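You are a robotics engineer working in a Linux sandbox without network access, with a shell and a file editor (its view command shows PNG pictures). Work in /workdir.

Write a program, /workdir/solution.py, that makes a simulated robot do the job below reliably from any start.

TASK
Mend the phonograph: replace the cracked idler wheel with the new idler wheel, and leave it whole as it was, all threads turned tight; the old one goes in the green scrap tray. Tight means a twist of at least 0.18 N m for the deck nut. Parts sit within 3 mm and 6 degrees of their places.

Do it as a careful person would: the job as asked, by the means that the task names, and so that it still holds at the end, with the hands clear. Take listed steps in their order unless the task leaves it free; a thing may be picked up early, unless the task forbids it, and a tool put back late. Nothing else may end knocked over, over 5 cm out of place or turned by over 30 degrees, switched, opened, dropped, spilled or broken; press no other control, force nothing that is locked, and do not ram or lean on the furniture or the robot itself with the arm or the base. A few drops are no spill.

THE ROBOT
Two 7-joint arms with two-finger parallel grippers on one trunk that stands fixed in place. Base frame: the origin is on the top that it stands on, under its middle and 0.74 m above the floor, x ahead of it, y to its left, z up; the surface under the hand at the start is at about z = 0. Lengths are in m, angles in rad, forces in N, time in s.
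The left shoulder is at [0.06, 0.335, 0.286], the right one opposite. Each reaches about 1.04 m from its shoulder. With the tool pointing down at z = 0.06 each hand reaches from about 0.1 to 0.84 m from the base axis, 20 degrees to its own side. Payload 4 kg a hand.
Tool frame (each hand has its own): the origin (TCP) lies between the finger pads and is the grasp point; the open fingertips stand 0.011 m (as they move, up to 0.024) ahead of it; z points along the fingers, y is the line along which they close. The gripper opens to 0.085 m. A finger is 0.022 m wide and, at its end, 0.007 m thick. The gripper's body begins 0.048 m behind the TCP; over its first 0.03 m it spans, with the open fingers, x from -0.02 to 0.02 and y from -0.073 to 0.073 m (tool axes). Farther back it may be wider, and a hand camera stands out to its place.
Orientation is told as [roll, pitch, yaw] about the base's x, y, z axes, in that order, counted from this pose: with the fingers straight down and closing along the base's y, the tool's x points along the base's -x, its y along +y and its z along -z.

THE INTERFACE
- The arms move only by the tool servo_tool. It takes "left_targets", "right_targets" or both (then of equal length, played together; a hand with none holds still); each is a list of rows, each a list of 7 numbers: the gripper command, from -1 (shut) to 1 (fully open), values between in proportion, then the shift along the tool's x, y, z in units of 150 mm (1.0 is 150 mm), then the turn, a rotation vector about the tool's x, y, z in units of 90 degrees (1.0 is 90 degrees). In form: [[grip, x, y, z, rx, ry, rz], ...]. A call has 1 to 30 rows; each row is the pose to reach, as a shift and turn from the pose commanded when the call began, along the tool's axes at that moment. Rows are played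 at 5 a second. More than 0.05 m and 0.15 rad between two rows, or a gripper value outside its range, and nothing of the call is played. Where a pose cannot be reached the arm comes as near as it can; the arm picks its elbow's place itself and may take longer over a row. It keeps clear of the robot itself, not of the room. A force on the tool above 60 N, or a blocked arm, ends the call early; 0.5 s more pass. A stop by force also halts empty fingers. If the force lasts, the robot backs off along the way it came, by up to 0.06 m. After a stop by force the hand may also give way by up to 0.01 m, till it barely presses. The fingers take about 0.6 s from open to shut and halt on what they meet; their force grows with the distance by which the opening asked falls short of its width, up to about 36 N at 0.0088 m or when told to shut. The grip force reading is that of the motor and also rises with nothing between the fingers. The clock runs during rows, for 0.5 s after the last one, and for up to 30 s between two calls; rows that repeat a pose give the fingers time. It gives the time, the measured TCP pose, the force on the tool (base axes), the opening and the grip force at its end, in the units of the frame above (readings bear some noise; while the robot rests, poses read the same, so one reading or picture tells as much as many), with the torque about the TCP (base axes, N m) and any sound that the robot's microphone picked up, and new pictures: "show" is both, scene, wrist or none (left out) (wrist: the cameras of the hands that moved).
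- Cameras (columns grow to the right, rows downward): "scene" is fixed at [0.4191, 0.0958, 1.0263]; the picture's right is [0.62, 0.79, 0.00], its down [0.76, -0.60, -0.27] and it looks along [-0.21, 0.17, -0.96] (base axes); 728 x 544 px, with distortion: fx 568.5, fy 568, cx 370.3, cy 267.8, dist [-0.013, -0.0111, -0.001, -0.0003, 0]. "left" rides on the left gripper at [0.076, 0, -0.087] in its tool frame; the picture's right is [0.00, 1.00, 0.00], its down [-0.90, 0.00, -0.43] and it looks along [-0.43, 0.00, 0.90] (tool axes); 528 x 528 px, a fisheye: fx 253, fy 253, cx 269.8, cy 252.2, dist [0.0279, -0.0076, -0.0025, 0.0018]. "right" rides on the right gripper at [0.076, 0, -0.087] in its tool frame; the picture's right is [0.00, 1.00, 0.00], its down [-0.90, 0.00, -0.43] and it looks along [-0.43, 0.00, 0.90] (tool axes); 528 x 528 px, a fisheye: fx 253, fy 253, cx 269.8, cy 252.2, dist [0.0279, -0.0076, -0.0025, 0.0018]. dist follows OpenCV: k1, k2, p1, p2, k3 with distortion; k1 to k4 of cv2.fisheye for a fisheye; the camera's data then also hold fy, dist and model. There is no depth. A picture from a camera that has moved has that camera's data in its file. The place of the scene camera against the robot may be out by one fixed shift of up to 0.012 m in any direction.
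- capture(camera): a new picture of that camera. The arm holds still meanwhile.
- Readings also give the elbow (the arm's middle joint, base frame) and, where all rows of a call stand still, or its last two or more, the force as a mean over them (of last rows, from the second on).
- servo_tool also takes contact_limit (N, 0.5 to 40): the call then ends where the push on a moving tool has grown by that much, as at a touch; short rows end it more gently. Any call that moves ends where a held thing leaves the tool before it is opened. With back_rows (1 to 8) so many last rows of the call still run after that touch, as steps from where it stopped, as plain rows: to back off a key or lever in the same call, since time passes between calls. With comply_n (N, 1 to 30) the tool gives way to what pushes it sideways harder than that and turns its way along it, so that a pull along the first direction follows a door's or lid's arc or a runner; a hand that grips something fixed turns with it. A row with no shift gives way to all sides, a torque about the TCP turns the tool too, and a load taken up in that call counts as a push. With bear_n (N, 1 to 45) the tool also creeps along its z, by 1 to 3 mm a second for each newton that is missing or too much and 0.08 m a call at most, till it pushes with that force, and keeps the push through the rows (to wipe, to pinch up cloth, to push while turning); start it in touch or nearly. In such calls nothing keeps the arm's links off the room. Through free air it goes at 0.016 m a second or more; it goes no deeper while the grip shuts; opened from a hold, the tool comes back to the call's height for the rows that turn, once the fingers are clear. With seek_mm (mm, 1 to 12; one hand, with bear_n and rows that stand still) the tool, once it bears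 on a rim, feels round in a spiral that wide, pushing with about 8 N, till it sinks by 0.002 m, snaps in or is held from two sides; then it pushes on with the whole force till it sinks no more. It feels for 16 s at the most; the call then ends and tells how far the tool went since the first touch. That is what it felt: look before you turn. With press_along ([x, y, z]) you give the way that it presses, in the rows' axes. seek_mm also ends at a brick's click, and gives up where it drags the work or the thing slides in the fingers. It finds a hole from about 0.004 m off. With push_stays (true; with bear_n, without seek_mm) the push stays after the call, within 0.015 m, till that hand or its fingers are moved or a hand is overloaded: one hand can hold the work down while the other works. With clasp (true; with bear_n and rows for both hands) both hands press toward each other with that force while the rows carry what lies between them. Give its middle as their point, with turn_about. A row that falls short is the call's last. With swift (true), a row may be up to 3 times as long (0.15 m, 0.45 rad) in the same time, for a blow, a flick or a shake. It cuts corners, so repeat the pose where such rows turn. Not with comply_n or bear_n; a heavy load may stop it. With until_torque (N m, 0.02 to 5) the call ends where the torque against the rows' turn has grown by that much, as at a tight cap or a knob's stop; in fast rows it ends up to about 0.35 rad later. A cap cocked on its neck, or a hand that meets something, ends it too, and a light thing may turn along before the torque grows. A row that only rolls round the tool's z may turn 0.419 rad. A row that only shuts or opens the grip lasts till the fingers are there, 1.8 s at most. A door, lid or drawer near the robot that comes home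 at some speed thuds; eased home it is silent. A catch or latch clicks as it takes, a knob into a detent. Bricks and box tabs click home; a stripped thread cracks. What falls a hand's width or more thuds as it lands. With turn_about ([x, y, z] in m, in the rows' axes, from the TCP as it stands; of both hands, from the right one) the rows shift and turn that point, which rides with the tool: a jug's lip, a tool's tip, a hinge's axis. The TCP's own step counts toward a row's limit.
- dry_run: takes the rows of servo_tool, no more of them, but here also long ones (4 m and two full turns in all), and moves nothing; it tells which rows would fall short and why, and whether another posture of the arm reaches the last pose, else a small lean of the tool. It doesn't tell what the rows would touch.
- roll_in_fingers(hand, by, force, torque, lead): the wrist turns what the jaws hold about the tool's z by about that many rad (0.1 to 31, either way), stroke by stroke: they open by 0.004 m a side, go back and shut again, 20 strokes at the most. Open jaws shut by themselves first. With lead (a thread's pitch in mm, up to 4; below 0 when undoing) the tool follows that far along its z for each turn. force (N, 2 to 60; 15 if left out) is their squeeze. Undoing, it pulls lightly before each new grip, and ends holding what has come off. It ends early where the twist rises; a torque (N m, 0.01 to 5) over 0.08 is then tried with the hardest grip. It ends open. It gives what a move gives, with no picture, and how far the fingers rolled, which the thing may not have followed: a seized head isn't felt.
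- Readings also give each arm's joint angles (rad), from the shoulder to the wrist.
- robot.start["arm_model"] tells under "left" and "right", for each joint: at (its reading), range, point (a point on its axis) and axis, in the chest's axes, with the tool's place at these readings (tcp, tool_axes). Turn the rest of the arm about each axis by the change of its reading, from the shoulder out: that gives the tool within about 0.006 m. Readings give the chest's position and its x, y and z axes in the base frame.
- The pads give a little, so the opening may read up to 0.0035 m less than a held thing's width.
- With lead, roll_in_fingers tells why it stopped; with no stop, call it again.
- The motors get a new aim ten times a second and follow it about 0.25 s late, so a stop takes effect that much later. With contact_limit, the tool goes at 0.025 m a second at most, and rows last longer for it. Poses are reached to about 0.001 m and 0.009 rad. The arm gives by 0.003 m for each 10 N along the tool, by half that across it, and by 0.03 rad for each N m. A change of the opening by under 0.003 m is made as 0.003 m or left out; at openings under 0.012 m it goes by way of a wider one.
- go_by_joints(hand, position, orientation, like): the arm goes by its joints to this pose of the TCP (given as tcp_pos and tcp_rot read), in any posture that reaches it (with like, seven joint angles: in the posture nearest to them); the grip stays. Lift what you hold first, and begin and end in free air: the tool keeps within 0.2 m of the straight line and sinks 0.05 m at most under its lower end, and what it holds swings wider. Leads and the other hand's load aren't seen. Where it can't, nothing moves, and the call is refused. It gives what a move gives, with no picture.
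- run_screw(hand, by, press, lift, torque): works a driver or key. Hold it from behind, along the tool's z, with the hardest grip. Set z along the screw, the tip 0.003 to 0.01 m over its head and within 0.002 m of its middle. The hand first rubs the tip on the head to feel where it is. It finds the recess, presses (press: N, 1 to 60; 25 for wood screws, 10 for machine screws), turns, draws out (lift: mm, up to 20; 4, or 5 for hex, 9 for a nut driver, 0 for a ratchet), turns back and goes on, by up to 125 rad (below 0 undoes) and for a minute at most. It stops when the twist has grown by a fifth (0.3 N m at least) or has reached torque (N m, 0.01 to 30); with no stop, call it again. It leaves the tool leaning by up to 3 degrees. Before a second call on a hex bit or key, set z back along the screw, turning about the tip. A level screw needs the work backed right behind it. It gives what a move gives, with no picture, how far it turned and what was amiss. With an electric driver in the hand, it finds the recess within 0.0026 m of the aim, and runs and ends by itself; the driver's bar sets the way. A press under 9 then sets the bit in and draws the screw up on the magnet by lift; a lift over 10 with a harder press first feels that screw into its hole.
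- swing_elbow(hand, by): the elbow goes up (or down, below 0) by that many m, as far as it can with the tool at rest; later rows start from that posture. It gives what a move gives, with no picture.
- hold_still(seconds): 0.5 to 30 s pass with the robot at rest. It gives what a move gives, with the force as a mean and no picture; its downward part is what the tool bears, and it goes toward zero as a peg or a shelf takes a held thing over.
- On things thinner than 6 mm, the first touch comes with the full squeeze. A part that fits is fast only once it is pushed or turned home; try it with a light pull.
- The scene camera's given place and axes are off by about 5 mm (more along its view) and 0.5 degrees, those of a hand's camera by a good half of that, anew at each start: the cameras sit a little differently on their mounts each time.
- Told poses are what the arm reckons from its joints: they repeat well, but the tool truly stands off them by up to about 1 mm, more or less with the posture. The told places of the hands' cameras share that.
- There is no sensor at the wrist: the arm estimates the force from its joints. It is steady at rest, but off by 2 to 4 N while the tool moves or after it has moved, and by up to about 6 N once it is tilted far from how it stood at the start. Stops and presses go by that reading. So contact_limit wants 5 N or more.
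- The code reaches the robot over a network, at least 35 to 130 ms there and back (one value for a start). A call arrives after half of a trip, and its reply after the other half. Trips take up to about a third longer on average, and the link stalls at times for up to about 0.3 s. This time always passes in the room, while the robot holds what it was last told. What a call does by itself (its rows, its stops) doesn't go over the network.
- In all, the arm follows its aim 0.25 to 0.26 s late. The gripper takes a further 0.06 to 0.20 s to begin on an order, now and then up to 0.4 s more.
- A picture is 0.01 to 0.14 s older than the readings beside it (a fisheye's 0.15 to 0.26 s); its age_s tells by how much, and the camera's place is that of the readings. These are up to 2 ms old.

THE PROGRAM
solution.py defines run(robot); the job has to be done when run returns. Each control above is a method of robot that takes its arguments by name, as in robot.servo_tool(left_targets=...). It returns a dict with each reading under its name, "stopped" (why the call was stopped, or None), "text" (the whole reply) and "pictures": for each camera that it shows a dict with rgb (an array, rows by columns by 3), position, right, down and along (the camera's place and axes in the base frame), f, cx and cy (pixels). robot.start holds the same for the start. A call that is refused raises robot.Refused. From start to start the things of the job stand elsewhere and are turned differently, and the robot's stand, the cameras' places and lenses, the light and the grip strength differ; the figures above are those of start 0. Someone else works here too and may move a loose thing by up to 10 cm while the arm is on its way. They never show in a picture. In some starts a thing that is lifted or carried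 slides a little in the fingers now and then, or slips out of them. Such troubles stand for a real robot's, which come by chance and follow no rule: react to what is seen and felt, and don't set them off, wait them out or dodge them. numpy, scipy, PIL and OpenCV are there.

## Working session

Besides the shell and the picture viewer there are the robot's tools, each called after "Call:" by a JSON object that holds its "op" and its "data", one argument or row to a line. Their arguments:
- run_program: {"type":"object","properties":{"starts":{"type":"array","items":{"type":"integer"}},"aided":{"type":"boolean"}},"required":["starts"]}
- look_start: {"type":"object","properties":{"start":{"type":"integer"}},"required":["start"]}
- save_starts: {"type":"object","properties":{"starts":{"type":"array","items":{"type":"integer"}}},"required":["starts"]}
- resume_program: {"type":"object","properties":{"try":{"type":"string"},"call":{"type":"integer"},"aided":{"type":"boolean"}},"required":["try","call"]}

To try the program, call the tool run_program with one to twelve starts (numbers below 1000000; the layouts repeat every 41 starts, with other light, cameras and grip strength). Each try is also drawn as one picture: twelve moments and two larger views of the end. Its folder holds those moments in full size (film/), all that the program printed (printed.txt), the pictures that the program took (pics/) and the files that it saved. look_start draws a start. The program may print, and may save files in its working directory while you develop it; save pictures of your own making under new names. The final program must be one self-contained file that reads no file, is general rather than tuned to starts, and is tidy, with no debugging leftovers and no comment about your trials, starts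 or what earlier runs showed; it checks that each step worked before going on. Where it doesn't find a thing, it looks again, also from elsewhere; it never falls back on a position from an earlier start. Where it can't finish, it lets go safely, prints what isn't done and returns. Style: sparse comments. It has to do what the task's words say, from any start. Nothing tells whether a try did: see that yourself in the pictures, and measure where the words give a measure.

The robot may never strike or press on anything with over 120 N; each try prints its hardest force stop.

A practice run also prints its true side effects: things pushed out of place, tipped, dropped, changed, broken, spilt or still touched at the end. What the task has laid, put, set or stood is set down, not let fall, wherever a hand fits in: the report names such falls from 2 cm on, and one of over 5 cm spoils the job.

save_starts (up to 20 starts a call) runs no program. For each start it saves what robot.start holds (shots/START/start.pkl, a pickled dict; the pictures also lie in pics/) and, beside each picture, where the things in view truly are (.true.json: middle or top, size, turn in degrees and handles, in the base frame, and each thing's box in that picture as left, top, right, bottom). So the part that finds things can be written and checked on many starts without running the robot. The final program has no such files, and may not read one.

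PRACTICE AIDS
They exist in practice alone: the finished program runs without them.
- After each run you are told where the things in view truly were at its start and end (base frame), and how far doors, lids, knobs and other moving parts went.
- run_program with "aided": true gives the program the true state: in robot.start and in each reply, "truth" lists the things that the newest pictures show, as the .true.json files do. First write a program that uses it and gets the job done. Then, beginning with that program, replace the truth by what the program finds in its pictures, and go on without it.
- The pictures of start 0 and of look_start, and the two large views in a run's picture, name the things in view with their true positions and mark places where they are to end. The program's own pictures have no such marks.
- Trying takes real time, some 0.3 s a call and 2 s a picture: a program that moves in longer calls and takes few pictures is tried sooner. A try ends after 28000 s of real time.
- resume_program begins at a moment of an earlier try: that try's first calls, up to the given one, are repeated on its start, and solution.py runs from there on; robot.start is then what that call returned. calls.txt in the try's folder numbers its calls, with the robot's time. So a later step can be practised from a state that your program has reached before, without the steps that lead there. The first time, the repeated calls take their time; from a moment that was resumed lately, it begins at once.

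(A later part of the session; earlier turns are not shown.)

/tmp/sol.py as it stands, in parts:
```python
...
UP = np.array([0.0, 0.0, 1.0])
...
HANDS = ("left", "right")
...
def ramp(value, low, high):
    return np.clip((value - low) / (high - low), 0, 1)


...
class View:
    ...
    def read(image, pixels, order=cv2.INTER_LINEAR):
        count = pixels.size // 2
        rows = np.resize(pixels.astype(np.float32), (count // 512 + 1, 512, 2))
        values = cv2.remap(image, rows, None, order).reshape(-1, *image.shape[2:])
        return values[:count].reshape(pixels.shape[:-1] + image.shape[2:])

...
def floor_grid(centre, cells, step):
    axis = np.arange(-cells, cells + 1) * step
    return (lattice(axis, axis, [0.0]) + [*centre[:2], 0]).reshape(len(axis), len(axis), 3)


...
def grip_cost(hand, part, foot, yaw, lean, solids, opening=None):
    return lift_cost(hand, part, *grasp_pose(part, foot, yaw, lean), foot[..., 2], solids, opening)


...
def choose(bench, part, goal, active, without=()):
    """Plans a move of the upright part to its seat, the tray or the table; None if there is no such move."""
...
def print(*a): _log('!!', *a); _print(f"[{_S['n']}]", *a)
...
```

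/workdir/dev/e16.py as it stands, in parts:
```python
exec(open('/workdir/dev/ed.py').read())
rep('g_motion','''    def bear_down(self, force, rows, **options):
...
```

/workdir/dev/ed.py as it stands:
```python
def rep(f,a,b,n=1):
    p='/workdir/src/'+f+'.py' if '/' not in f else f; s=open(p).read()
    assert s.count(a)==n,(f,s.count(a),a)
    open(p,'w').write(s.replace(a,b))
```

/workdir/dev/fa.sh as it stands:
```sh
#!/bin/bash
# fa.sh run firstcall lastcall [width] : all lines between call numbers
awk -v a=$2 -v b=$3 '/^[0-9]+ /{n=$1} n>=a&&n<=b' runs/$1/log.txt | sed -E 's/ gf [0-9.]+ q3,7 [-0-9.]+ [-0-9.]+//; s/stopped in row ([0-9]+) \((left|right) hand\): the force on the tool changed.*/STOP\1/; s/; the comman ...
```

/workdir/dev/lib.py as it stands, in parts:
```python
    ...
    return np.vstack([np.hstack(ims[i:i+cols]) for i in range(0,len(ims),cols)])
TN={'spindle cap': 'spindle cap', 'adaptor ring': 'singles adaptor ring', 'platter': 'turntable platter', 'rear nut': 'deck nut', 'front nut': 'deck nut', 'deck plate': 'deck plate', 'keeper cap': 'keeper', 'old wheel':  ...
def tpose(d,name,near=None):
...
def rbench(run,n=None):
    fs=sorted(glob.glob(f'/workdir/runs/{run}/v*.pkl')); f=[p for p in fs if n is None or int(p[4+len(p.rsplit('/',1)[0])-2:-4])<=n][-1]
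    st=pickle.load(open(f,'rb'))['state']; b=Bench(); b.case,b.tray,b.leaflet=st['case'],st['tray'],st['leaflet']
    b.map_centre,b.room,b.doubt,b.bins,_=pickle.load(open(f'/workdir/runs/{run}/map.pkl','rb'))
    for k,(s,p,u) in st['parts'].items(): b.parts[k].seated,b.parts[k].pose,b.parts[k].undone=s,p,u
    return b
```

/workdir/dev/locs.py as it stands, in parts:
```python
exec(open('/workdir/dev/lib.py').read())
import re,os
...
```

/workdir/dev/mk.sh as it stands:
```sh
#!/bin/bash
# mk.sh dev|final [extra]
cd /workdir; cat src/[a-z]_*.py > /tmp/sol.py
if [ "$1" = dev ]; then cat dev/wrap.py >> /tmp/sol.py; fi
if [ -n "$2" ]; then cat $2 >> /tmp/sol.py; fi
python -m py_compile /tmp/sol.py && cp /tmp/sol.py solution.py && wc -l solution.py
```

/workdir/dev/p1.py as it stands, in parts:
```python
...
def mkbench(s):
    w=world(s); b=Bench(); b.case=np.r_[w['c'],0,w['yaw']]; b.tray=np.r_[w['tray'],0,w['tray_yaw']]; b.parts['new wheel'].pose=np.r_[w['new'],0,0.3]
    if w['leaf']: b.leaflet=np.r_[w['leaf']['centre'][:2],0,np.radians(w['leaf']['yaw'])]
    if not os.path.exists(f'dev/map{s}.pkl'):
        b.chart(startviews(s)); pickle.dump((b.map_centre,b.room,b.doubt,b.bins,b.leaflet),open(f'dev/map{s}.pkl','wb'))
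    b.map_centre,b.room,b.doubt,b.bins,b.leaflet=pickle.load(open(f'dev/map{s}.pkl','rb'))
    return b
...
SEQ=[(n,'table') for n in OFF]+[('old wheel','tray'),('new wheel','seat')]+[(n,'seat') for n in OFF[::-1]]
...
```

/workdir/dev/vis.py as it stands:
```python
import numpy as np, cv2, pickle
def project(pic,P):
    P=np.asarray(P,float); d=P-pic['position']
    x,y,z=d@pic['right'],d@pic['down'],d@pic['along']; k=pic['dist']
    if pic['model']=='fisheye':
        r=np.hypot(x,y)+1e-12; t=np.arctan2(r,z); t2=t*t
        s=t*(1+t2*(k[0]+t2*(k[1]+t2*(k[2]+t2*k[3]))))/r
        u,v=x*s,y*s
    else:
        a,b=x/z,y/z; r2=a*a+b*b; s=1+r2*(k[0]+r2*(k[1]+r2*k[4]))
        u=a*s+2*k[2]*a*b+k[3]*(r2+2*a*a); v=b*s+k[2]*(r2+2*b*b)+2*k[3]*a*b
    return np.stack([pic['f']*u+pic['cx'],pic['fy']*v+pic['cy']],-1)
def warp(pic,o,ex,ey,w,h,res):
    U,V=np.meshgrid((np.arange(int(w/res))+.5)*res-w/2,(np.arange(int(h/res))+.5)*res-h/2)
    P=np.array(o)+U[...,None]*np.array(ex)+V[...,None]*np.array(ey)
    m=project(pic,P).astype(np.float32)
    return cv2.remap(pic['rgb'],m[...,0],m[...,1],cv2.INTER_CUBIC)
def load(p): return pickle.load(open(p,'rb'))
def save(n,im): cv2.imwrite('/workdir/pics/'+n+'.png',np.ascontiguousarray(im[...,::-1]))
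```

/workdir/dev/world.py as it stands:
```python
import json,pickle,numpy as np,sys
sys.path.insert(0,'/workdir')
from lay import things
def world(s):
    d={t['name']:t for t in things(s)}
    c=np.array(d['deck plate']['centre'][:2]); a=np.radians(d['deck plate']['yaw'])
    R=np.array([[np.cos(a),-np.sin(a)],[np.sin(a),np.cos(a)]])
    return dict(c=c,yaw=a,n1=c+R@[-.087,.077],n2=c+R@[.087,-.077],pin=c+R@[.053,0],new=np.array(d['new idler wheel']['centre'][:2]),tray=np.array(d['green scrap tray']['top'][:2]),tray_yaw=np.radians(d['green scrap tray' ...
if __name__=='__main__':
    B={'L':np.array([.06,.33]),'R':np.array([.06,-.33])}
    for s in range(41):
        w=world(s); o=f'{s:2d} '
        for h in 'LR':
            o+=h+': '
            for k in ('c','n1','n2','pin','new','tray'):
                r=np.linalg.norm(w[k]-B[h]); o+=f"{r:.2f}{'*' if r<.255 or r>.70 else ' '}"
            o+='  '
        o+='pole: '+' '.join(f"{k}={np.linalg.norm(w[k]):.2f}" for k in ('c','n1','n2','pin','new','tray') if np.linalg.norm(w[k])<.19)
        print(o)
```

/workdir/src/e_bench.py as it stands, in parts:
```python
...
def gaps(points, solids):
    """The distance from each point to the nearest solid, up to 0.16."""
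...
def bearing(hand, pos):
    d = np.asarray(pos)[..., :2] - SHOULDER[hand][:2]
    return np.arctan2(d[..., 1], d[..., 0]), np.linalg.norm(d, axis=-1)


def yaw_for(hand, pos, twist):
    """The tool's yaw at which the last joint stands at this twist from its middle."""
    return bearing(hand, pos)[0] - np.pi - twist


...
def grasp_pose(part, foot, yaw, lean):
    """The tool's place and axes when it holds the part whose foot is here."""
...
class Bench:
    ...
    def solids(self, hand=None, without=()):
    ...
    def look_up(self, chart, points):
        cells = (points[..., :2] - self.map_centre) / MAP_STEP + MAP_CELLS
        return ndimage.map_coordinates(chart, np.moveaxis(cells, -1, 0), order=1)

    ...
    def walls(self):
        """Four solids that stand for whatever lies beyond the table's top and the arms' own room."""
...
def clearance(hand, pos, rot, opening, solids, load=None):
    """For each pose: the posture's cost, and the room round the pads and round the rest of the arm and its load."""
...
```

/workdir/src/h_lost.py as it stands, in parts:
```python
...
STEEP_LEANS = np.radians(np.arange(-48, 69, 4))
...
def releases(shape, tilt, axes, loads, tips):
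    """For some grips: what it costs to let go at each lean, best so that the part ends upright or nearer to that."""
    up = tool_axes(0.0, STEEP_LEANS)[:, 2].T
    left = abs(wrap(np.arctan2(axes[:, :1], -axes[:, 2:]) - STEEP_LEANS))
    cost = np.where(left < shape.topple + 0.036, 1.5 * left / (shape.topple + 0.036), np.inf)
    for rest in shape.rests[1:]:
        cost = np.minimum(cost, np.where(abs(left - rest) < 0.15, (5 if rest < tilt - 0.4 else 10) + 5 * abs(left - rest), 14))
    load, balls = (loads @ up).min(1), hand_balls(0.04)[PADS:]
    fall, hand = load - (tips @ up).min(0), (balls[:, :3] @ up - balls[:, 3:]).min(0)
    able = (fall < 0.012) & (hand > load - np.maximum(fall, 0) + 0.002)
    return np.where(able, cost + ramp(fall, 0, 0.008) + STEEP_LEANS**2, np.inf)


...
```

```bash
cd /workdir && cat > /tmp/t3.py <<'E'
exec(open('/workdir/dev/lib.py').read())
run,ns,p,name,act=('029_start116',[339,341,343,345],[0.131,0.1814,0.0138],'front nut','right')
b=rbench(run,ns[0]); b.bins+=b.walls(); part=b.parts[name]; part.seated,part.pose=False,None
held=replace(part,hold=0.001,width=0.0252)
for hand in HANDS:
  for lean in (40,48,56,64):
    spots=floor_grid(b.case,18,0.03).reshape(-1,3); sol=b.solids(hand,[part])
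    spots=spots[(b.look_up(b.room,spots)>0.04)&(gaps(spots+0.004*UP,sol)>0.04)&(gaps(spots+0.07*UP,sol)>0.04)]
    tw=np.arange(-8,9)*0.25; feet=np.repeat(spots[:,None],17,1); yaws=yaw_for(hand,feet,tw)
    pos,rot=grasp_pose(held,feet,yaws,np.radians(lean)+0*yaws)
    a,pd,bd=clearance(hand,pos,rot,held.opening,sol); c=grip_cost(hand,held,feet,yaws,np.radians(lean)+0*yaws,sol)
    ok=np.isfinite(c); r=bearing(hand,feet)[1]
    print(hand,lean,len(spots),'posture',np.isfinite(a).sum(),'pads',(pd>0).mean().round(2),'body',(bd>0.003).mean().round(2),bd.max().round(4),'all',(np.isfinite(a)&(pd>0)&(bd>0.003)).sum(),'lift',ok.sum(),'r',ok.any() and (r[ok].min().round(2),r[ok].max().round(2)),'tw',ok.sum(0))
E
python /tmp/t3.py | head -50
```

```text
left 40 305 posture 292 pads 1.0 body 0.53 0.0261 all 65 lift 65 r (np.float64(0.51), np.float64(0.65)) tw [ 0  0  5  9  4  1  1  0  0  0  1  6  8 13 12  4  1]
left 48 305 posture 142 pads 1.0 body 0.45 0.0231 all 7 lift 7 r (np.float64(0.57), np.float64(0.62)) tw [0 0 0 0 0 0 0 0 0 0 0 0 2 4 1 0 0]
left 56 305 posture 96 pads 1.0 body 0.37 0.0195 all 0 lift 0 r False tw [0 0 0 0 0 0 0 0 0 0 0 0 0 0 0 0 0]
left 64 305 posture 64 pads 1.0 body 0.26 0.0131 all 0 lift 0 r False tw [0 0 0 0 0 0 0 0 0 0 0 0 0 0 0 0 0]
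right 40 299 posture 620 pads 1.0 body 0.31 0.0261 all 36 lift 32 r (np.float64(0.51), np.float64(0.9)) tw [0 0 3 5 5 5 8 3 2 1 0 0 0 0 0 0 0]
right 48 299 posture 531 pads 1.0 body 0.26 0.0231 all 11 lift 11 r (np.float64(0.86), np.float64(0.93)) tw [0 0 0 0 0 1 5 4 0 1 0 0 0 0 0 0 0]
right 56 299 posture 419 pads 1.0 body 0.21 0.0195 all 13 lift 13 r (np.float64(0.86), np.float64(0.96)) tw [0 0 0 0 0 3 7 3 0 0 0 0 0 0 0 0 0]
right 64 299 posture 332 pads 1.0 body 0.13 0.0131 all 9 lift 9 r (np.float64(0.89), np.float64(0.99)) tw [0 0 0 0 0 1 5 3 0 0 0 0 0 0 0 0 0]
```

```bash
cd /workdir && python - <<'E'
exec(open('/workdir/dev/ed.py').read())
rep('h_lost', "abs(left - rest) < 0.15,", "abs(left - rest) < 0.3,")
E
python /tmp/t.py | tail -19 | cut -c1-150; cat > dev/p3.py <<'E'
exec(open('dev/p1.py').read().split("if __name__")[0])
WALLS=int(sys.argv[1])
def one(s):
    b=mkbench(s); t0=time.time(); out=[]
    if WALLS: b.bins=b.bins+b.walls()
    active=min(HANDS,key=lambda h:abs(bearing(h,b.case)[1]-.45))
    for n in ('deck plate','platter'):
        p=b.parts[n]; plan=choose(b,p,'table',active,[q for q in b.parts.values() if q.seat[2]>p.seat[2]])
        if plan is None: return f'{s} NO BERTH {n}'
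        p.berth=plan.target
    for n,goal in SEQ:
        p=b.parts[n]
        for tries in range(4):
            plan=choose(b,p,goal,active)
            if plan is None: return f'{s} '+' '.join(out)+f' NONE {n}'
            active=plan.hand; p.seated=plan.goal=='seat'; p.pose=plan.target; p.berth=None
            out.append(f"{n[0]+n.split()[-1][0]}{active[0].upper()}{'' if plan.lean==0 else round(np.degrees(plan.lean))}{'*' if plan.goal!=goal else ''}")
            if plan.goal==goal: break
        else: out.append('!LOOP')
    return f'{s} '+' '.join(out)
import multiprocessing as mp
with mp.get_context('fork').Pool(2) as P:
    for l in P.imap(one,range(41)): print(l,flush=True)
E
(time OMP_NUM_THREADS=1 python dev/p3.py 1 > /tmp/w1.txt; OMP_NUM_THREADS=1 python dev/p3.py 0 > /tmp/w0.txt) 2>&1 | tail -3; diff /tmp/w0.txt /tmp/w1.txt; grep -c . /tmp/w1.txt; grep "NO\|LOOP" /tmp/w1.txt
```

```text
front nut 17.3 foot [ 174.05 -104.29   15.  ] axis [ 0.  0. -1.]
245
   9.9 right 0.0252 0.014 [ 22.5 -20. ] 64
   10.0 right 0.0252 0.014 [ 22.5 -16. ] 64
   10.1 right 0.0252 0.014 [-135.   -8.] 68
   10.3 right 0.0252 0.014 [ 45. -20.] 64
   10.3 right 0.0252 0.014 [-135.  -12.] 64
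   10.4 right 0.0252 0.014 [22.5 -8. ] 68
('right', 0.0252, array([-135.,    4.]), np.float64(4.0), array([0.18, 0.09, 0.  , 0.02])) 35.8689079284668
front nut 15.1 foot [178.85 -97.91  15.  ] axis [ 0.  0. -1.]
201
   10.2 right 0.0252 0.014 [ 45. -20.] 64
   10.5 right 0.0252 0.014 [-135.   -8.] 68
   10.8 right 0.0252 0.014 [-135.  -12.] 64
   10.9 left 0.0252 0.014 [ 90. -48.] 40
   11.0 right 0.0252 0.014 [ 45. -32.] 56
   11.0 right 0.0252 0.014 [ 45. -16.] 64
('left', 0.0252, array([ 90., -48.]), np.float64(40.0), array([ 0.24, -0.15,  0.  , -4.43])) 10.45573616027832
[array([-0.04, -0.53,  0.75]), array([ 0.63, -0.04,  0.75]), array([0.07, 0.95, 0.75]), array([-0.26,  0.02,  0.75])]
real	3m39.906s
user	7m3.249s
sys	0m0.101s
41
```

```bash
cd /workdir && python - <<'E'
exec(open('/workdir/dev/ed.py').read())
rep('h_lost', "cost + ramp(fall, 0, 0.008) + STEEP_LEANS**2, np.inf)", "cost + ramp(fall, 0, 0.008) + STEEP_LEANS**2 + 2 * ramp(STEEP_LEANS, 0.7, 1.2), np.inf)")
E
python /tmp/t.py | grep "^(" | cut -c1-150; dev/mk.sh dev /tmp/x.py; head -1 /tmp/x.py
```

```text
('left', 0.0158, array([-173.9,  -24. ]), np.float64(36.0), array([ 0.64,  0.15,  0.  , -2.29])) 1.2616617679595947
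('left', np.float64(0.02913174118128473), array([-112.5,  -12. ]), np.float64(-12.000000000000002), array([ 0.58,  0.3 ,  0.  , -1.29])) 1.88715147972
('left', np.float64(0.02782085730839068), array([-112.5,  -20. ]), np.float64(-20.0), array([ 0.58,  0.3 ,  0.  , -1.31])) 1.906888484954834
('right', 0.0252, array([ 45., -32.]), np.float64(44.0), array([-0.09,  0.2 ,  0.  , -1.37])) 11.609346866607666
('left', 0.0252, array([ 90., -48.]), np.float64(40.0), array([ 0.24, -0.15,  0.  , -4.43])) 5.218627452850342
2179 solution.py
DROPS, SEED, CHANCE = 3, 2, {'*':0.3,'spindle cap':0.3,'platter':0.1,'deck plate':0.1,'adaptor ring':0.2}
```

Call:
{"op": "run_program", "data": {
  "starts": [116,117,118,123,124,125,126,127,128,129],
  "aided": true
}}

```text
start 116: the program ran to its end; ended at 1009 s after 453 calls; force stops 0; side effects: none; picture: runs/030_start116/film.png
truly, at the start (base frame, m): phonograph case middle [0.269, 0.296, 0.053], turned -107.0 degrees; new idler wheel middle [0.019, 0.499, 0.009], turned 179.0 degrees; deck plate middle [0.281, 0.319, 0.064], turned -107.0 degrees; turntable platter middle [0.281, 0.319, 0.079], turned -107.0 degrees; singles adaptor ring middle [0.281, 0.319, 0.086], turned -107.0 degrees; deck nut middle [0.38, 0.38, 0.067], turned -107.0 degrees; deck nut middle [0.182, 0.258, 0.067], turned -107.0 degrees; spindle cap middle [0.281, 0.319, 0.104], turned -107.0 degrees; green scrap tray top [0.049, 0.206, 0.004], turned 89.0 degrees; leaflet middle [0.544, 0.27, 0.133], turned -94.0 degrees; parts bin middle [0.48, -0.2, 0.063], turned -90.0 degrees; scrap tray middle [0.049, 0.206, 0.011], turned -91.0 degrees; parts bin middle [0.48, 0.84, 0.063], turned -90.0 degrees
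truly, at the end (base frame, m): phonograph case middle [0.269, 0.296, 0.053], turned -107.0 degrees; new idler wheel middle [0.019, 0.499, 0.009], turned 179.0 degrees; deck plate middle [0.281, 0.319, 0.064], turned -107.0 degrees; turntable platter middle [0.341, 0.619, 0.017], turned -52.0 degrees; singles adaptor ring middle [0.415, -0.013, 0.008], turned -79.0 degrees; deck nut middle [0.371, 0.468, 0.008], turned 166.0 degrees; deck nut middle [0.112, 0.236, 0.008], turned -106.0 degrees; spindle cap middle [0.548, 0.622, 0.008], turned -29.0 degrees; green scrap tray top [0.048, 0.206, 0.004], turned 90.0 degrees; parts bin middle [0.48, -0.2, 0.063], turned -90.0 degrees
DROP adaptor ring; [67] Trying again: the adaptor ring is no longer in the hand.
   adaptor ring: 19 tilt 0 err [-0.  0.] true z 0.0 tilt 0
DROP rear nut; [155] Trying again: the rear nut is no longer in the hand.
   rear nut: 13 tilt 90 err [-0.  0.] true z -0.005 tilt 90
[189] Trying again: the rear nut is no longer in the hand.
   rear nut: 12 tilt 90 err [-0. -0.] true z -0.005 tilt 90
[215] Trying again: the fingers meet something at the rear nut.
   rear nut: 11 tilt 90 err [-0. -0.] true z -0.005 tilt 90
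   rear nut: 17 tilt 90 err [ 0. -0.] true z -0.005 tilt 90
   rear nut: 21 tilt 0 err [ 0. -0.] true z 0.0 tilt 0
DROP front nut; [427] Trying again: the front nut is no longer in the hand.
   front nut: 19 tilt 0 err [-0. -0.] true z 0.0 tilt 0
[451] Stopped: the front nut could not be brought to the table. Not done: front nut to the table, deck plate to the table, keeper cap to the table, old wheel to the tray, new wheel to the seat, keeper cap to the seat, deck plate to the seat, front nut to the seat, rear nut to the seat, platter to the seat, adaptor ring to the seat, spindle cap to the seat
end 1008.8 s 453 calls, cpu 226

start 117: the program ran to its end; ended at 715 s after 313 calls; force stops 0; side effects: none; picture: runs/030_start117/film.png
truly, at the start (base frame, m): phonograph case middle [0.349, 0.125, 0.053], turned -171.0 degrees; new idler wheel middle [0.633, 0.184, 0.009], turned -148.0 degrees; deck plate middle [0.374, 0.124, 0.064], turned -171.0 degrees; turntable platter middle [0.374, 0.124, 0.079], turned -171.0 degrees; singles adaptor ring middle [0.374, 0.124, 0.086], turned -171.0 degrees; deck nut middle [0.473, 0.062, 0.067], turned -171.0 degrees; deck nut middle [0.276, 0.187, 0.067], turned -171.0 degrees; spindle cap middle [0.374, 0.124, 0.104], turned -171.0 degrees; green scrap tray top [0.105, 0.169, 0.004], turned 17.0 degrees; leaflet middle [0.419, -0.197, 0.133], turned -166.0 degrees
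truly, at the end (base frame, m): phonograph case middle [0.349, 0.125, 0.053], turned -171.0 degrees; new idler wheel middle [0.633, 0.184, 0.009], turned -148.0 degrees; deck plate middle [0.374, 0.124, 0.064], turned -171.0 degrees; turntable platter middle [0.346, 0.349, 0.017], turned -139.0 degrees; singles adaptor ring middle [0.164, -0.042, 0.008], turned 135.0 degrees; deck nut middle [0.555, 0.171, 0.008], turned -85.0 degrees; deck nut middle [0.286, -0.116, 0.008], turned -121.0 degrees; spindle cap middle [0.57, 0.095, 0.008], turned -171.0 degrees; green scrap tray top [0.105, 0.169, 0.004], turned 17.0 degrees
DROP adaptor ring; [57] Trying again: the adaptor ring is no longer in the hand.
   adaptor ring: 23 tilt 0 err [1. 1.] true z 0.0 tilt 0
[179] Trying again: the front nut is no longer in the hand.
   front nut: 0 NONE true z 0.0 tilt 0
   front nut: 0 NONE true z 0.0 tilt 0
   front nut: 0 NONE true z 0.0 tilt 0
   front nut: 1 NONE true z 0.0 tilt 0
   front nut: 0 NONE true z 0.0 tilt 0
   front nut: 1 NONE true z 0.0 tilt 0
   front nut: 0 NONE true z 0.0 tilt 0
   front nut: 0 NONE true z 0.0 tilt 0
   front nut: 0 NONE true z 0.0 tilt 0
   front nut: 0 NONE true z 0.0 tilt 0
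   front nut: 0 NONE true z 0.0 tilt 0
   front nut: 0 NONE true z 0.0 tilt 0
[312] Stopped: the front nut is not to be seen. Not done: front nut to the table, deck plate to the table, keeper cap to the table, old wheel to the tray, new wheel to the seat, keeper cap to the seat, deck plate to the seat, front nut to the seat, rear nut to the seat, platter to the seat, adaptor ring to the seat, spindle cap to the seat
end 715.2 s 313 calls, cpu 96

start 118: the program ran to its end; ended at 1306 s after 667 calls; force stops 0; side effects: none; picture: runs/030_start118/film.png
truly, at the start (base frame, m): phonograph case middle [0.438, 0.167, 0.053], turned 154.0 degrees; new idler wheel middle [0.401, -0.073, 0.009], turned -145.0 degrees; deck plate middle [0.458, 0.152, 0.064], turned 154.0 degrees; turntable platter middle [0.458, 0.152, 0.079], turned 154.0 degrees; singles adaptor ring middle [0.458, 0.152, 0.086], turned 154.0 degrees; deck nut middle [0.502, 0.045, 0.067], turned 154.0 degrees; deck nut middle [0.414, 0.259, 0.067], turned 154.0 degrees; spindle cap middle [0.458, 0.152, 0.104], turned 154.0 degrees; green scrap tray top [0.153, 0.148, 0.004], turned -2.0 degrees; leaflet middle [0.467, -0.24, 0.133], turned -180.0 degrees; scrap tray middle [0.153, 0.148, 0.011], turned 178.0 degrees
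truly, at the end (base frame, m): phonograph case middle [0.438, 0.167, 0.053], turned 154.0 degrees; deck plate middle [0.458, 0.151, 0.064], turned 153.0 degrees; turntable platter middle [0.457, 0.152, 0.079], turned 109.0 degrees; singles adaptor ring middle [0.458, 0.152, 0.086], turned 153.0 degrees; deck nut middle [0.501, 0.044, 0.066], turned -15.0 degrees; deck nut middle [0.414, 0.259, 0.066], turned -38.0 degrees; spindle cap middle [0.458, 0.152, 0.104], turned 153.0 degrees; cracked idler wheel middle [0.151, 0.15, 0.013], turned -141.0 degrees
DROP rear nut; [106] Trying again: the rear nut is no longer in the hand.
   rear nut: 22 tilt 0 err [-0. -0.] true z 0.0 tilt 0
[280] Trying again: the deck plate is not where it was.
DROP rear nut; [370] Trying again: the rear nut is no longer in the hand.
   rear nut: 20 tilt 0 err [ 0. -1.] true z 0.0 tilt 0
DROP platter; [468] Trying again: the platter is no longer in the hand.
   platter: 25 tilt 25 err [-0. -0.] true z -0.003 tilt 25
   platter: 34 tilt 0 err [-0. -1.] true z 0.0 tilt 0
[582] Trying again: the platter does not go onto its pin.
   platter: 34 tilt 0 err [1. 0.] true z 0.0 tilt 0
end 1305.5 s 667 calls, cpu 83

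start 123: the program ran to its end; ended at 1158 s after 569 calls; force stops 0; side effects: none; picture: runs/030_start123/film.png
truly, at the start (base frame, m): phonograph case middle [0.301, 0.177, 0.053], turned 66.0 degrees; new idler wheel middle [0.053, -0.089, 0.009], turned 9.0 degrees; deck plate middle [0.286, 0.156, 0.064], turned 66.0 degrees; turntable platter middle [0.286, 0.156, 0.079], turned 66.0 degrees; singles adaptor ring middle [0.286, 0.156, 0.086], turned 66.0 degrees; deck nut middle [0.18, 0.108, 0.067], turned 66.0 degrees; deck nut middle [0.391, 0.205, 0.067], turned 66.0 degrees; spindle cap middle [0.286, 0.156, 0.104], turned 66.0 degrees; green scrap tray top [0.223, 0.446, 0.004], turned -87.0 degrees; scrap tray middle [0.223, 0.446, 0.011], turned 93.0 degrees
truly, at the end (base frame, m): phonograph case middle [0.3, 0.178, 0.053], turned 66.0 degrees; deck plate middle [0.286, 0.158, 0.064], turned 66.0 degrees; turntable platter middle [0.285, 0.158, 0.079], turned 66.0 degrees; singles adaptor ring middle [0.285, 0.158, 0.086], turned 66.0 degrees; deck nut middle [0.18, 0.11, 0.067], turned 119.0 degrees; deck nut middle [0.391, 0.205, 0.066], turned -117.0 degrees; spindle cap middle [0.286, 0.157, 0.104], turned 65.0 degrees; cracked idler wheel middle [0.224, 0.448, 0.013], turned 60.0 degrees; green scrap tray top [0.223, 0.446, 0.004], turned -87.0 degrees
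DROP rear nut; [115] Trying again: the rear nut is no longer in the hand.
   rear nut: 21 tilt 0 err [-0. -0.] true z 0.0 tilt 0
DROP front nut; [189] Trying again: the front nut is no longer in the hand.
   front nut: 22 tilt 0 err [0. 0.] true z 0.059 tilt 0
DROP keeper cap; [244] Trying again: the keeper cap is no longer in the hand.
   keeper cap: 0 NONE true z None tilt None
   on pin
[328] Trying again: the fingers missed the keeper cap.
   keeper cap: 16 tilt 0 err [ 0. -0.] true z 0.0 tilt 0
end 1158.3 s 569 calls, cpu 69

start 124: the program ran to its end; ended at 1062 s after 480 calls; force stops 0; side effects: none; picture: runs/030_start124/film.png
truly, at the start (base frame, m): phonograph case middle [0.36, -0.219, 0.053], turned 151.0 degrees; new idler wheel middle [0.171, -0.37, 0.009], turned -131.0 degrees; deck plate middle [0.379, -0.236, 0.064], turned 151.0 degrees; turntable platter middle [0.379, -0.236, 0.079], turned 151.0 degrees; singles adaptor ring middle [0.379, -0.236, 0.086], turned 151.0 degrees; deck nut middle [0.417, -0.346, 0.067], turned 151.0 degrees; deck nut middle [0.342, -0.126, 0.067], turned 151.0 degrees; spindle cap middle [0.379, -0.236, 0.104], turned 151.0 degrees; green scrap tray top [0.078, -0.105, 0.004], turned -46.0 degrees; parts bin middle [0.396, -0.863, 0.063], turned 135.0 degrees
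truly, at the end (base frame, m): phonograph case middle [0.36, -0.219, 0.053], turned 150.0 degrees; new idler wheel middle [0.333, -0.209, 0.034], turned 154.0 degrees; deck plate middle [0.59, -0.475, 0.009], turned 121.0 degrees; turntable platter middle [0.215, 0.048, 0.017], turned -165.0 degrees; singles adaptor ring middle [0.365, -0.026, 0.008], turned -180.0 degrees; idler keeper cap middle [0.538, -0.417, 0.012], turned 142.0 degrees; deck nut middle [0.59, -0.251, 0.008], turned -103.0 degrees; deck nut middle [0.424, -0.536, 0.008], turned 173.0 degrees; spindle cap middle [0.363, -0.475, 0.008], turned 102.0 degrees; cracked idler wheel middle [0.08, -0.106, 0.013], turned 134.0 degrees; green scrap tray top [0.077, -0.105, 0.004], turned -46.0 degrees
DROP deck plate; [159] Trying again: the deck plate is no longer in the hand.
   deck plate: 60 tilt 0 err [1. 1.] true z 0.0 tilt 0
DROP keeper cap; [209] Trying again: the keeper cap is no longer in the hand.
   keeper cap: 15 tilt 0 err [0. 0.] true z 0.055 tilt 0
   keeper cap: 1 NONE true z None tilt None
DROP keeper cap; [314] Trying again: the keeper cap is no longer in the hand.
   keeper cap: 0 NONE true z 0.001 tilt 86
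   keeper cap: -0 NONE true z 0.001 tilt 86
   keeper cap: 0 NONE true z 0.001 tilt 86
   keeper cap: -0 NONE true z 0.001 tilt 86
   keeper cap: 0 NONE true z 0.001 tilt 86
   keeper cap: 1 NONE true z 0.001 tilt 86
   keeper cap: -0 NONE true z 0.001 tilt 86
   keeper cap: 1 NONE true z 0.001 tilt 86
   keeper cap: 0 NONE true z 0.001 tilt 86
   keeper cap: 1 NONE true z 0.001 tilt 86
   keeper cap: 0 NONE true z 0.001 tilt 86
   keeper cap: 0 NONE true z 0.001 tilt 86
[479] Stopped: the keeper cap is not to be seen. Not done: keeper cap to the seat, deck plate to the seat, front nut to the seat, rear nut to the seat, platter to the seat, adaptor ring to the seat, spindle cap to the seat
end 1062.1 s 480 calls, cpu 179

start 125: the program ran to its end; ended at 1948 s after 813 calls; force stops 0; side effects: none; picture: runs/030_start125/film.png
truly, at the start (base frame, m): phonograph case middle [0.452, -0.014, 0.053], turned 131.0 degrees; new idler wheel middle [0.647, 0.211, 0.009], turned -133.0 degrees; deck plate middle [0.465, -0.036, 0.064], turned 131.0 degrees; turntable platter middle [0.465, -0.036, 0.079], turned 131.0 degrees; singles adaptor ring middle [0.465, -0.036, 0.086], turned 131.0 degrees; deck nut middle [0.464, -0.152, 0.067], turned 131.0 degrees; deck nut middle [0.466, 0.08, 0.067], turned 131.0 degrees; spindle cap middle [0.465, -0.036, 0.104], turned 131.0 degrees; green scrap tray top [0.201, 0.061, 0.004], turned 10.0 degrees; leaflet middle [0.443, -0.335, 0.133], turned 174.0 degrees
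truly, at the end (base frame, m): phonograph case middle [0.452, -0.014, 0.053], turned 131.0 degrees; deck plate middle [0.465, -0.035, 0.064], turned 131.0 degrees; turntable platter middle [0.465, -0.036, 0.079], turned 133.0 degrees; singles adaptor ring middle [0.464, -0.035, 0.086], turned 132.0 degrees; deck nut middle [0.464, -0.152, 0.066], turned -74.0 degrees; deck nut middle [0.466, 0.08, 0.066], turned 18.0 degrees; spindle cap middle [0.465, -0.036, 0.104], turned 131.0 degrees; cracked idler wheel middle [0.201, 0.062, 0.013], turned 100.0 degrees; green scrap tray top [0.2, 0.061, 0.004], turned 10.0 degrees; leaflet middle [0.443, -0.335, 0.133], turned 174.0 degrees
DROP deck plate; [158] Trying again: the deck plate is no longer in the hand.
   deck plate: 41 tilt 11 err [-1.  0.] true z 0.0 tilt 12
   deck plate: 58 tilt 0 err [-0.  0.] true z 0.0 tilt 0
[264] Trying again: the new wheel is not where it was.
DROP new wheel; [275] Trying again: the new wheel is no longer in the hand.
   new wheel: 18 tilt 146 err [ 0. -1.] true z -0.013 tilt 146
   new wheel: 28 tilt 146 err [ 0. -1.] true z -0.013 tilt 146
   new wheel: 46 tilt 0 err [ 0. -1.] true z 0.0 tilt 0
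[421] Trying again: the deck plate is no longer in the hand.
   deck plate: -0 NONE true z 0.055 tilt 22
   deck plate: -0 NONE true z 0.055 tilt 22
   deck plate: 19 tilt 22 err [ 0. -1.] true z 0.055 tilt 22
   deck plate: 58 tilt 0 err [ 1. -0.] true z 0.0 tilt 0
DROP front nut; [524] Trying again: the front nut is no longer in the hand.
   front nut: 18 tilt 180 err [-0. -1.] true z 0.0 tilt 180
   front nut: 13 tilt 90 err [ 1. -1.] true z -0.005 tilt 90
   front nut: 21 tilt 0 err [-0.  1.] true z 0.0 tilt 0
end 1947.9 s 813 calls, cpu 409

start 126: the program ran to its end; ended at 1419 s after 640 calls; force stops 0; side effects: none; picture: runs/030_start126/film.png
truly, at the start (base frame, m): phonograph case middle [0.392, 0.161, 0.053], turned -170.0 degrees; new idler wheel middle [0.591, 0.03, 0.009], turned 20.0 degrees; deck plate middle [0.417, 0.161, 0.064], turned -170.0 degrees; turntable platter middle [0.417, 0.161, 0.079], turned -170.0 degrees; singles adaptor ring middle [0.417, 0.161, 0.086], turned -170.0 degrees; deck nut middle [0.516, 0.1, 0.067], turned -170.0 degrees; deck nut middle [0.318, 0.222, 0.067], turned -170.0 degrees; spindle cap middle [0.417, 0.161, 0.104], turned -170.0 degrees; green scrap tray top [0.132, 0.0, 0.004], turned -5.0 degrees; leaflet middle [0.523, -0.249, 0.133], turned 164.0 degrees; scrap tray middle [0.132, 0.0, 0.011], turned 175.0 degrees
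truly, at the end (base frame, m): phonograph case middle [0.392, 0.162, 0.053], turned -170.0 degrees; deck plate middle [0.417, 0.161, 0.064], turned -170.0 degrees; turntable platter middle [0.417, 0.161, 0.079], turned -171.0 degrees; singles adaptor ring middle [0.416, 0.161, 0.086], turned -168.0 degrees; deck nut middle [0.516, 0.099, 0.067], turned 64.0 degrees; deck nut middle [0.319, 0.222, 0.066], turned -61.0 degrees; spindle cap middle [0.417, 0.161, 0.104], turned -170.0 degrees; cracked idler wheel middle [0.135, 0.0, 0.013], turned -171.0 degrees; green scrap tray top [0.133, 0.0, 0.004], turned -5.0 degrees; leaflet middle [0.523, -0.249, 0.133], turned 164.0 degrees
DROP adaptor ring; [62] Trying again: the adaptor ring is no longer in the hand.
   adaptor ring: 24 tilt 0 err [ 0. -1.] true z 0.059 tilt 0
[92] Trying again: the fingers meet something at the adaptor ring.
   adaptor ring: 24 tilt 0 err [ 0. -1.] true z 0.059 tilt 0
DROP deck plate; [331] Trying again: the deck plate is no longer in the hand.
   deck plate: 45 tilt 20 err [ 1. -0.] true z 0.0 tilt 20
   deck plate: 55 tilt 0 err [-0. -0.] true z 0.0 tilt 0
DROP rear nut; [467] Trying again: the rear nut is no longer in the hand.
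   rear nut: 16 tilt 0 err [0. 0.] true z 0.0 tilt 0
end 1418.7 s 640 calls, cpu 169

start 127: the program ran to its end; ended at 1153 s after 550 calls; force stops 0; side effects: none; picture: runs/030_start127/film.png
truly, at the start (base frame, m): phonograph case middle [0.478, -0.055, 0.053], turned 170.0 degrees; new idler wheel middle [0.634, 0.128, 0.009], turned 150.0 degrees; deck plate middle [0.502, -0.064, 0.064], turned 170.0 degrees; turntable platter middle [0.502, -0.064, 0.079], turned 170.0 degrees; singles adaptor ring middle [0.502, -0.064, 0.086], turned 170.0 degrees; deck nut middle [0.574, -0.155, 0.067], turned 170.0 degrees; deck nut middle [0.43, 0.027, 0.067], turned 170.0 degrees; spindle cap middle [0.502, -0.064, 0.104], turned 170.0 degrees; green scrap tray top [0.359, 0.164, 0.004], turned -160.0 degrees; leaflet middle [0.522, -0.302, 0.133], turned 178.0 degrees; scrap tray middle [0.359, 0.164, 0.011], turned 20.0 degrees
truly, at the end (base frame, m): phonograph case middle [0.478, -0.055, 0.053], turned 170.0 degrees; deck plate middle [0.501, -0.064, 0.064], turned 170.0 degrees; turntable platter middle [0.502, -0.065, 0.079], turned 169.0 degrees; singles adaptor ring middle [0.501, -0.066, 0.086], turned 169.0 degrees; deck nut middle [0.574, -0.156, 0.066], turned -56.0 degrees; deck nut middle [0.43, 0.026, 0.066], turned -41.0 degrees; spindle cap middle [0.502, -0.065, 0.104], turned -179.0 degrees; cracked idler wheel middle [0.362, 0.162, 0.013], turned -163.0 degrees; green scrap tray top [0.359, 0.164, 0.004], turned -160.0 degrees
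DROP rear nut; [318] Trying again: the rear nut is no longer in the hand.
   rear nut: 20 tilt 0 err [ 0. -0.] true z 0.0 tilt 0
[449] Trying again: the spindle cap is gone from its place.
   spindle cap: 15 tilt 0 err [ 0. -0.] true z 0.0 tilt 0
[488] Trying again: the spindle cap has shifted in the fingers.
   spindle cap: 17 tilt 0 err [ 1. -0.] true z 0.0 tilt 0
end 1152.5 s 550 calls, cpu 62

start 128: the program ran to its end; ended at 858 s after 380 calls; force stops 0; side effects: none; picture: runs/030_start128/film.png
truly, at the start (base frame, m): phonograph case middle [0.404, 0.049, 0.053], turned 155.0 degrees; new idler wheel middle [0.634, 0.03, 0.009], turned 135.0 degrees; deck plate middle [0.425, 0.034, 0.064], turned 155.0 degrees; turntable platter middle [0.425, 0.034, 0.079], turned 155.0 degrees; singles adaptor ring middle [0.425, 0.034, 0.086], turned 155.0 degrees; deck nut middle [0.471, -0.072, 0.067], turned 155.0 degrees; deck nut middle [0.378, 0.14, 0.067], turned 155.0 degrees; spindle cap middle [0.425, 0.034, 0.104], turned 155.0 degrees; green scrap tray top [0.148, -0.03, 0.004], turned 18.0 degrees; leaflet middle [0.359, -0.265, 0.133], turned 165.0 degrees
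truly, at the end (base frame, m): 
DROP old wheel; [192] Trying again: the old wheel is no longer in the hand.
   old wheel: 31 tilt 0 err [-0.  0.] true z 0.0 tilt 0
DROP new wheel; [243] Trying again: the new wheel is no longer in the hand.
   new wheel: 26 tilt 146 err [1. 0.] true z -0.014 tilt 146
   new wheel: 25 tilt 146 err [1. 1.] true z -0.013 tilt 146
   new wheel: 25 tilt 146 err [-0.  1.] true z -0.013 tilt 146
   new wheel: 24 tilt 146 err [-0.  1.] true z -0.013 tilt 146
[375] Trying again: the right hand finds no way.
[375] Stopped: there is no place for the new wheel. Not done: new wheel to the seat, keeper cap to the seat, deck plate to the seat, front nut to the seat, rear nut to the seat, platter to the seat, adaptor ring to the seat, spindle cap to the seat
end 858.3 s 380 calls, cpu 110

start 129: the program ran to its end; ended at 1186 s after 540 calls; force stops 0; side effects: none; picture: runs/030_start129/film.png
truly, at the start (base frame, m): phonograph case middle [0.262, -0.138, 0.053], turned -92.0 degrees; new idler wheel middle [0.113, 0.177, 0.009], turned 125.0 degrees; deck plate middle [0.268, -0.114, 0.064], turned -92.0 degrees; turntable platter middle [0.268, -0.114, 0.079], turned -92.0 degrees; singles adaptor ring middle [0.268, -0.114, 0.086], turned -92.0 degrees; deck nut middle [0.348, -0.029, 0.067], turned -92.0 degrees; deck nut middle [0.188, -0.198, 0.067], turned -92.0 degrees; spindle cap middle [0.268, -0.114, 0.104], turned -92.0 degrees; green scrap tray top [0.315, -0.366, 0.004], turned 69.0 degrees; leaflet middle [0.576, -0.238, 0.133], turned -71.0 degrees; parts bin middle [0.53, -0.65, 0.063], turned -90.0 degrees; scrap tray middle [0.315, -0.366, 0.011], turned -111.0 degrees
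truly, at the end (base frame, m): phonograph case middle [0.261, -0.139, 0.053], turned -92.0 degrees; deck plate middle [0.268, -0.113, 0.064], turned -92.0 degrees; turntable platter middle [0.267, -0.113, 0.079], turned -90.0 degrees; singles adaptor ring middle [0.267, -0.113, 0.086], turned -92.0 degrees; deck nut middle [0.348, -0.03, 0.067], turned 42.0 degrees; deck nut middle [0.187, -0.198, 0.066], turned 41.0 degrees; spindle cap middle [0.267, -0.114, 0.104], turned -91.0 degrees; cracked idler wheel middle [0.31, -0.363, 0.013], turned -93.0 degrees; green scrap tray top [0.315, -0.366, 0.004], turned 69.0 degrees
DROP new wheel; [230] Trying again: the new wheel is no longer in the hand.
   new wheel: 38 tilt 0 err [-0.  0.] true z 0.0 tilt 0
DROP keeper cap; [284] Trying again: the keeper cap is no longer in the hand.
   keeper cap: 15 tilt 0 err [-1.  0.] true z 0.055 tilt 0
end 1186.4 s 540 calls, cpu 47
```

```bash
cd /workdir && grep -n "^## [RO]\|^!!" runs/030_start128/log.txt | cut -c1-200 | tail -8; dev/fa.sh 030_start128 362 380 210 | grep -v "fit \|look"; grep -n "^## [RO]\|^!!" runs/030_start116/log.txt | cut -c1-150 | tail -9;  grep -n "^## L" runs/030_start116/log.txt | cut -c1-190 | tail -1; grep "^## L" runs/030_start124/log.txt | cut -c1-220 | tail -26 | head -8; grep "^## L" runs/030_start117/log.txt | cut -c1-220 | sed -n 3,6p
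```

```text
230:!! Trying again: the old wheel is no longer in the hand.
293:!! Trying again: the new wheel is no longer in the hand.
319:## RESCUE new wheel ('left', np.float64(0.048), 0.014, 'L', -4, -4, array([ 0.18,  0.12,  0.  , -1.82]))
357:## RESCUE new wheel ('right', 0.048, 0.014, 'L', -4, -4, array([ 0.2 ,  0.15,  0.  , -1.87]))
394:## RESCUE new wheel ('right', 0.048, 0.014, 'L', -4, -4, array([ 0.2 ,  0.15,  0.  , -1.87]))
427:## RESCUE new wheel ('right', 0.048, 0.014, 'L', -24, 68, array([ 0.68, -0.33,  0.  , -3.06]))
438:!! Trying again: the right hand finds no way.
439:!! Stopped: there is no place for the new wheel. Not done: new wheel to the seat, keeper cap to the seat, deck plate to the seat, front nut to the seat, rear nut to the seat, platter to the seat, 
## LOC {'name': 'new wheel','ns': [355,357,359,361,363,365],'around': [0.1993,0.1568,0.0186],'reach': 0.04,'true': [0.2,0.151,-0.013,2.4086],'tilt': 146} => tilt 146 err [-0.  1.] [(23.8,146),(21.5,146),(16.7,1
## RESCUE new wheel ('right',0.048,0.014,'L',-24,68,array([ 0.68,-0.33, 0.  ,-3.06]))
366 821.6 rescue/go/gets_to/travel/_play_drop r 30 [0.2097,0.1738,0.1407] [-0.007,-0.341,2.641] F [-1.2,1.6,-0.5] Tz 0.07 w 0.0624 
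367 824.3 rescue/go/gets_to/travel/_play_drop r 11 [0.1984,0.1542,0.0806] [-0.002,-0.42,1.88] F [-2.1,2.7,-0.3] Tz -0.04 w 0.0624 
368 825.7 rescue/sink/settle/_play_drop r 4 [0.1991,0.1541,0.0549] [-0.002,-0.42,1.88] F [-0.1,2.7,0.3] Tz 0.19 w 0.0624 
369 827.6 rescue/sink/shift/_play_drop r 7 [0.1988,0.1542,0.0305] [-0.002,-0.42,1.88] F [-1.6,2.9,1.9] Tz 0.02 w 0.0624 
370 829.3 rescue/grip/_play_drop r 1 [0.1989,0.1541,0.0305] [-0.002,-0.42,1.88] F [-1.7,2.8,1.9] Tz 0.04 w 0.048 
371 830.0 rescue/lift/grip/_play_drop r 1 [0.1989,0.1541,0.0305] [-0.002,-0.421,1.878] F [-1.7,2.9,1.7] Tz 0.01 w 0.048 
372 832.6 rescue/lift/shift/_play_drop r 10 [0.1989,0.155,0.0806] [-0.001,-0.421,1.88] F [-1.2,1.4,-0.5] Tz 0.02 w 0.048 
373 838.2 rescue/set_down/go/gets_to/travel/_play_drop r 28 [0.6796,-0.3058,0.125] [-0.035,1.169,1.618] F [-3.1,-0.8,2.8] Tz 0.57 w 0.048 the right upper arm leant on something,up to 69 N | hardest press of bas
374 839.6 rescue/set_down/go/gets_to/travel/_play_drop r 7 [0.6807,-0.3029,0.1158] [-0.043,1.174,1.604] F [-6.4,-0.4,1.6] Tz 1.04 w 0.048 the right upper arm leant on something,up to 70 N | hardest press of bas
375 841.0 rescue/set_down/go/gets_to/travel/_play_drop r 7 [0.6795,-0.3069,0.1146] [-0.016,1.18,1.63] F [-6.9,-0.4,-0.1] Tz 1.1 w 0.048 the right upper arm leant on something,up to 70 N | hardest press of base,
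!! Trying again: the right hand finds no way.
!! Stopped: there is no place for the new wheel. Not done: new wheel to the seat,keeper cap to the seat,deck plate to the seat,front nut to the seat,rear nut to the seat,platter to the seat,adaptor ring to the 
376 849.6 withdraw/shift/_play_drop r 25 [0.6805,-0.3041,0.1048] [-0.039,1.171,1.611] F [-5.0,0.4,0.0] Tz 0.68 w 0.048 the right upper arm leant on something,up to 72 N | hardest press of base,trunk or arm so f
377 850.6 withdraw/let_go/grip/_play_drop r 1 [0.6806,-0.3053,0.1044] [-0.042,1.171,1.608] F [-4.8,0.9,1.0] Tz 0.69 w 0.0624 the right upper arm leant on something,up to 65 N | hardest press of base,trunk or ar
378 851.7 withdraw/let_go/shift/_play_drop r 3 [0.6809,-0.3045,0.1293] [-0.037,1.175,1.614] F [-4.9,1.0,2.9] Tz 0.68 w 0.0624 the right upper arm leant on something,up to 65 N | hardest press of base,trunk or a
379 854.3 withdraw/go/gets_to/raise_elbow r 0 [0.6798,-0.3066,0.1259] [-0.028,1.178,1.62] F [-6.0,-0.4,2.5] Tz 0.98 w 0.0624 the right upper arm leant on something,up to 44 N | hardest press of base,trunk or ar
380 858.3 withdraw/go/gets_to/travel/_play_drop r 17 [0.3609,-0.2399,0.4713] [0.002,0.0,1.573] F [-0.8,1.2,0.8] Tz 0.05 w 0.0624 hardest press of base,trunk or arm so far: 71 N
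213:## RESCUE rear nut ('left', 0.025, 0.007, 'L', 0, 0, array([ 0.16, -0.16,  0.  , -2.69]))
224:!! Trying again: the rear nut is no longer in the hand.
249:## RESCUE rear nut ('left', np.float64(0.027), 0.014, 'L', 0, 0, array([ 0.16, -0.16,  0.  , -2.51]))
254:!! Trying again: the fingers meet something at the rear nut.
279:## RESCUE rear nut ('left', np.float64(0.027), 0.014, 'L', 0, 0, array([ 0.16, -0.16,  0.  , -2.48]))
314:## RESCUE rear nut ('left', 0.025, 0.014, 'L', -32, 40, array([ 0.19, -0.18,  0.  , -2.58]))
482:!! Trying again: the front nut is no longer in the hand.
509:## RESCUE front nut None
510:!! Stopped: the front nut could not be brought to the table. Not done: front nut to the table, deck plate to the table, keeper cap to the table, o
508:## LOC {'name': 'front nut', 'ns': [440, 442, 444, 446, 448, 451], 'around': [0.1121, 0.2353, -0.0004], 'reach': 0.04, 'true': [0.112, 0.236, 0.0, -1.85], 'tilt': 0} => tilt 0 err [-0. -
## LOC {'name': 'deck plate', 'ns': [163, 165, 167, 169], 'around': [0.5901, -0.475, 0.0136], 'reach': 0.2, 'true': [0.589, -0.472, 0.0, 2.1293], 'tilt': 0} => tilt 0 err [1. 1.] [(52.9, 0), (52.9, 0), (46.4, 0)]
## LOC {'name': 'deck plate', 'ns': [171, 173, 175, 177, 179, 182], 'around': [0.5897, -0.4715, 0.0005], 'reach': 0.04, 'true': [0.589, -0.472, 0.0, 2.1293], 'tilt': 0} => tilt 0 err [1. 1.] [(59.8, 0), (59.8, 0), (59.8,
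## LOC {'name': 'keeper cap', 'ns': [213, 215, 217, 219], 'around': [0.5186, -0.2895, 0.1215], 'reach': 0.2, 'true': [0.482, -0.262, 0.055, 2.3562], 'tilt': 0} => tilt 0 err [1. 0.] [(12.7, 0), (10.1, 1), (8.5, 180)]
## LOC {'name': 'keeper cap', 'ns': [221, 223, 225, 227, 229, 231], 'around': [0.4826, -0.2619, 0.0549], 'reach': 0.04, 'true': [0.482, -0.262, 0.055, 2.3562], 'tilt': 0} => tilt 0 err [0. 0.] [(14.8, 0), (11.4, 2), (10.
## LOC {'name': 'keeper cap', 'ns': [234, 236, 238, 240, 242, 244], 'around': [0.3774, -0.4633, 0.0205], 'reach': 0.04, 'true': None, 'tilt': None} => NONE [(0.6, 180), (0.0, 0), (0.0, 0)]
## LOC {'name': 'keeper cap', 'ns': [318, 320, 322, 324], 'around': [0.5183, -0.287, 0.1217], 'reach': 0.2, 'true': [0.538, -0.417, 0.001, 2.4784], 'tilt': 86} => tilt 90 err [-165.  -48.] [(2.0, 90), (0.7, 90), (0.6, 90
## LOC {'name': 'keeper cap', 'ns': [326, 328, 330, 332, 334, 336], 'around': [0.3773, -0.4631, 0.0184], 'reach': 0.04, 'true': [0.538, -0.417, 0.001, 2.4784], 'tilt': 86} => NONE [(0.0, 0), (0.0, 0), (0.0, 0)]
## LOC {'name': 'keeper cap', 'ns': [338, 340, 342, 344], 'around': [0.7583, -0.287, 0.1217], 'reach': 0.2, 'true': [0.538, -0.417, 0.001, 2.4784], 'tilt': 86} => NONE [(-0.0, 0), (-0.0, 0), (0.0, 0)]
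## LOC {'name': 'front nut', 'ns': [183, 185, 187, 189], 'around': [0.3284, -0.0049, 0.1212], 'reach': 0.2, 'true': [0.286, -0.116, 0.0, -2.1118], 'tilt': 0} => NONE [(0.1, 50), (0.1, 17), (0.0, 0)]
## LOC {'name': 'front nut', 'ns': [191, 193, 195, 197], 'around': [0.5684, -0.0049, 0.1212], 'reach': 0.2, 'true': [0.555, 0.171, 0.0, -1.4835], 'tilt': 0} => NONE [(0.0, 52), (0.0, 0), (-0.0, 0)]
## LOC {'name': 'front nut', 'ns': [199, 201, 203, 205], 'around': [0.4484, 0.203, 0.1212], 'reach': 0.2, 'true': [0.555, 0.171, 0.0, -1.4835], 'tilt': 0} => NONE [(0.0, 0), (-0.0, 0), (-0.0, 0)]
## LOC {'name': 'front nut', 'ns': [210, 212, 214, 217], 'around': [0.2084, 0.203, 0.1212], 'reach': 0.2, 'true': [0.286, -0.116, 0.0, -2.1118], 'tilt': 0} => NONE [(1.0, 56), (-0.0, 0), (-0.0, 0)]
```

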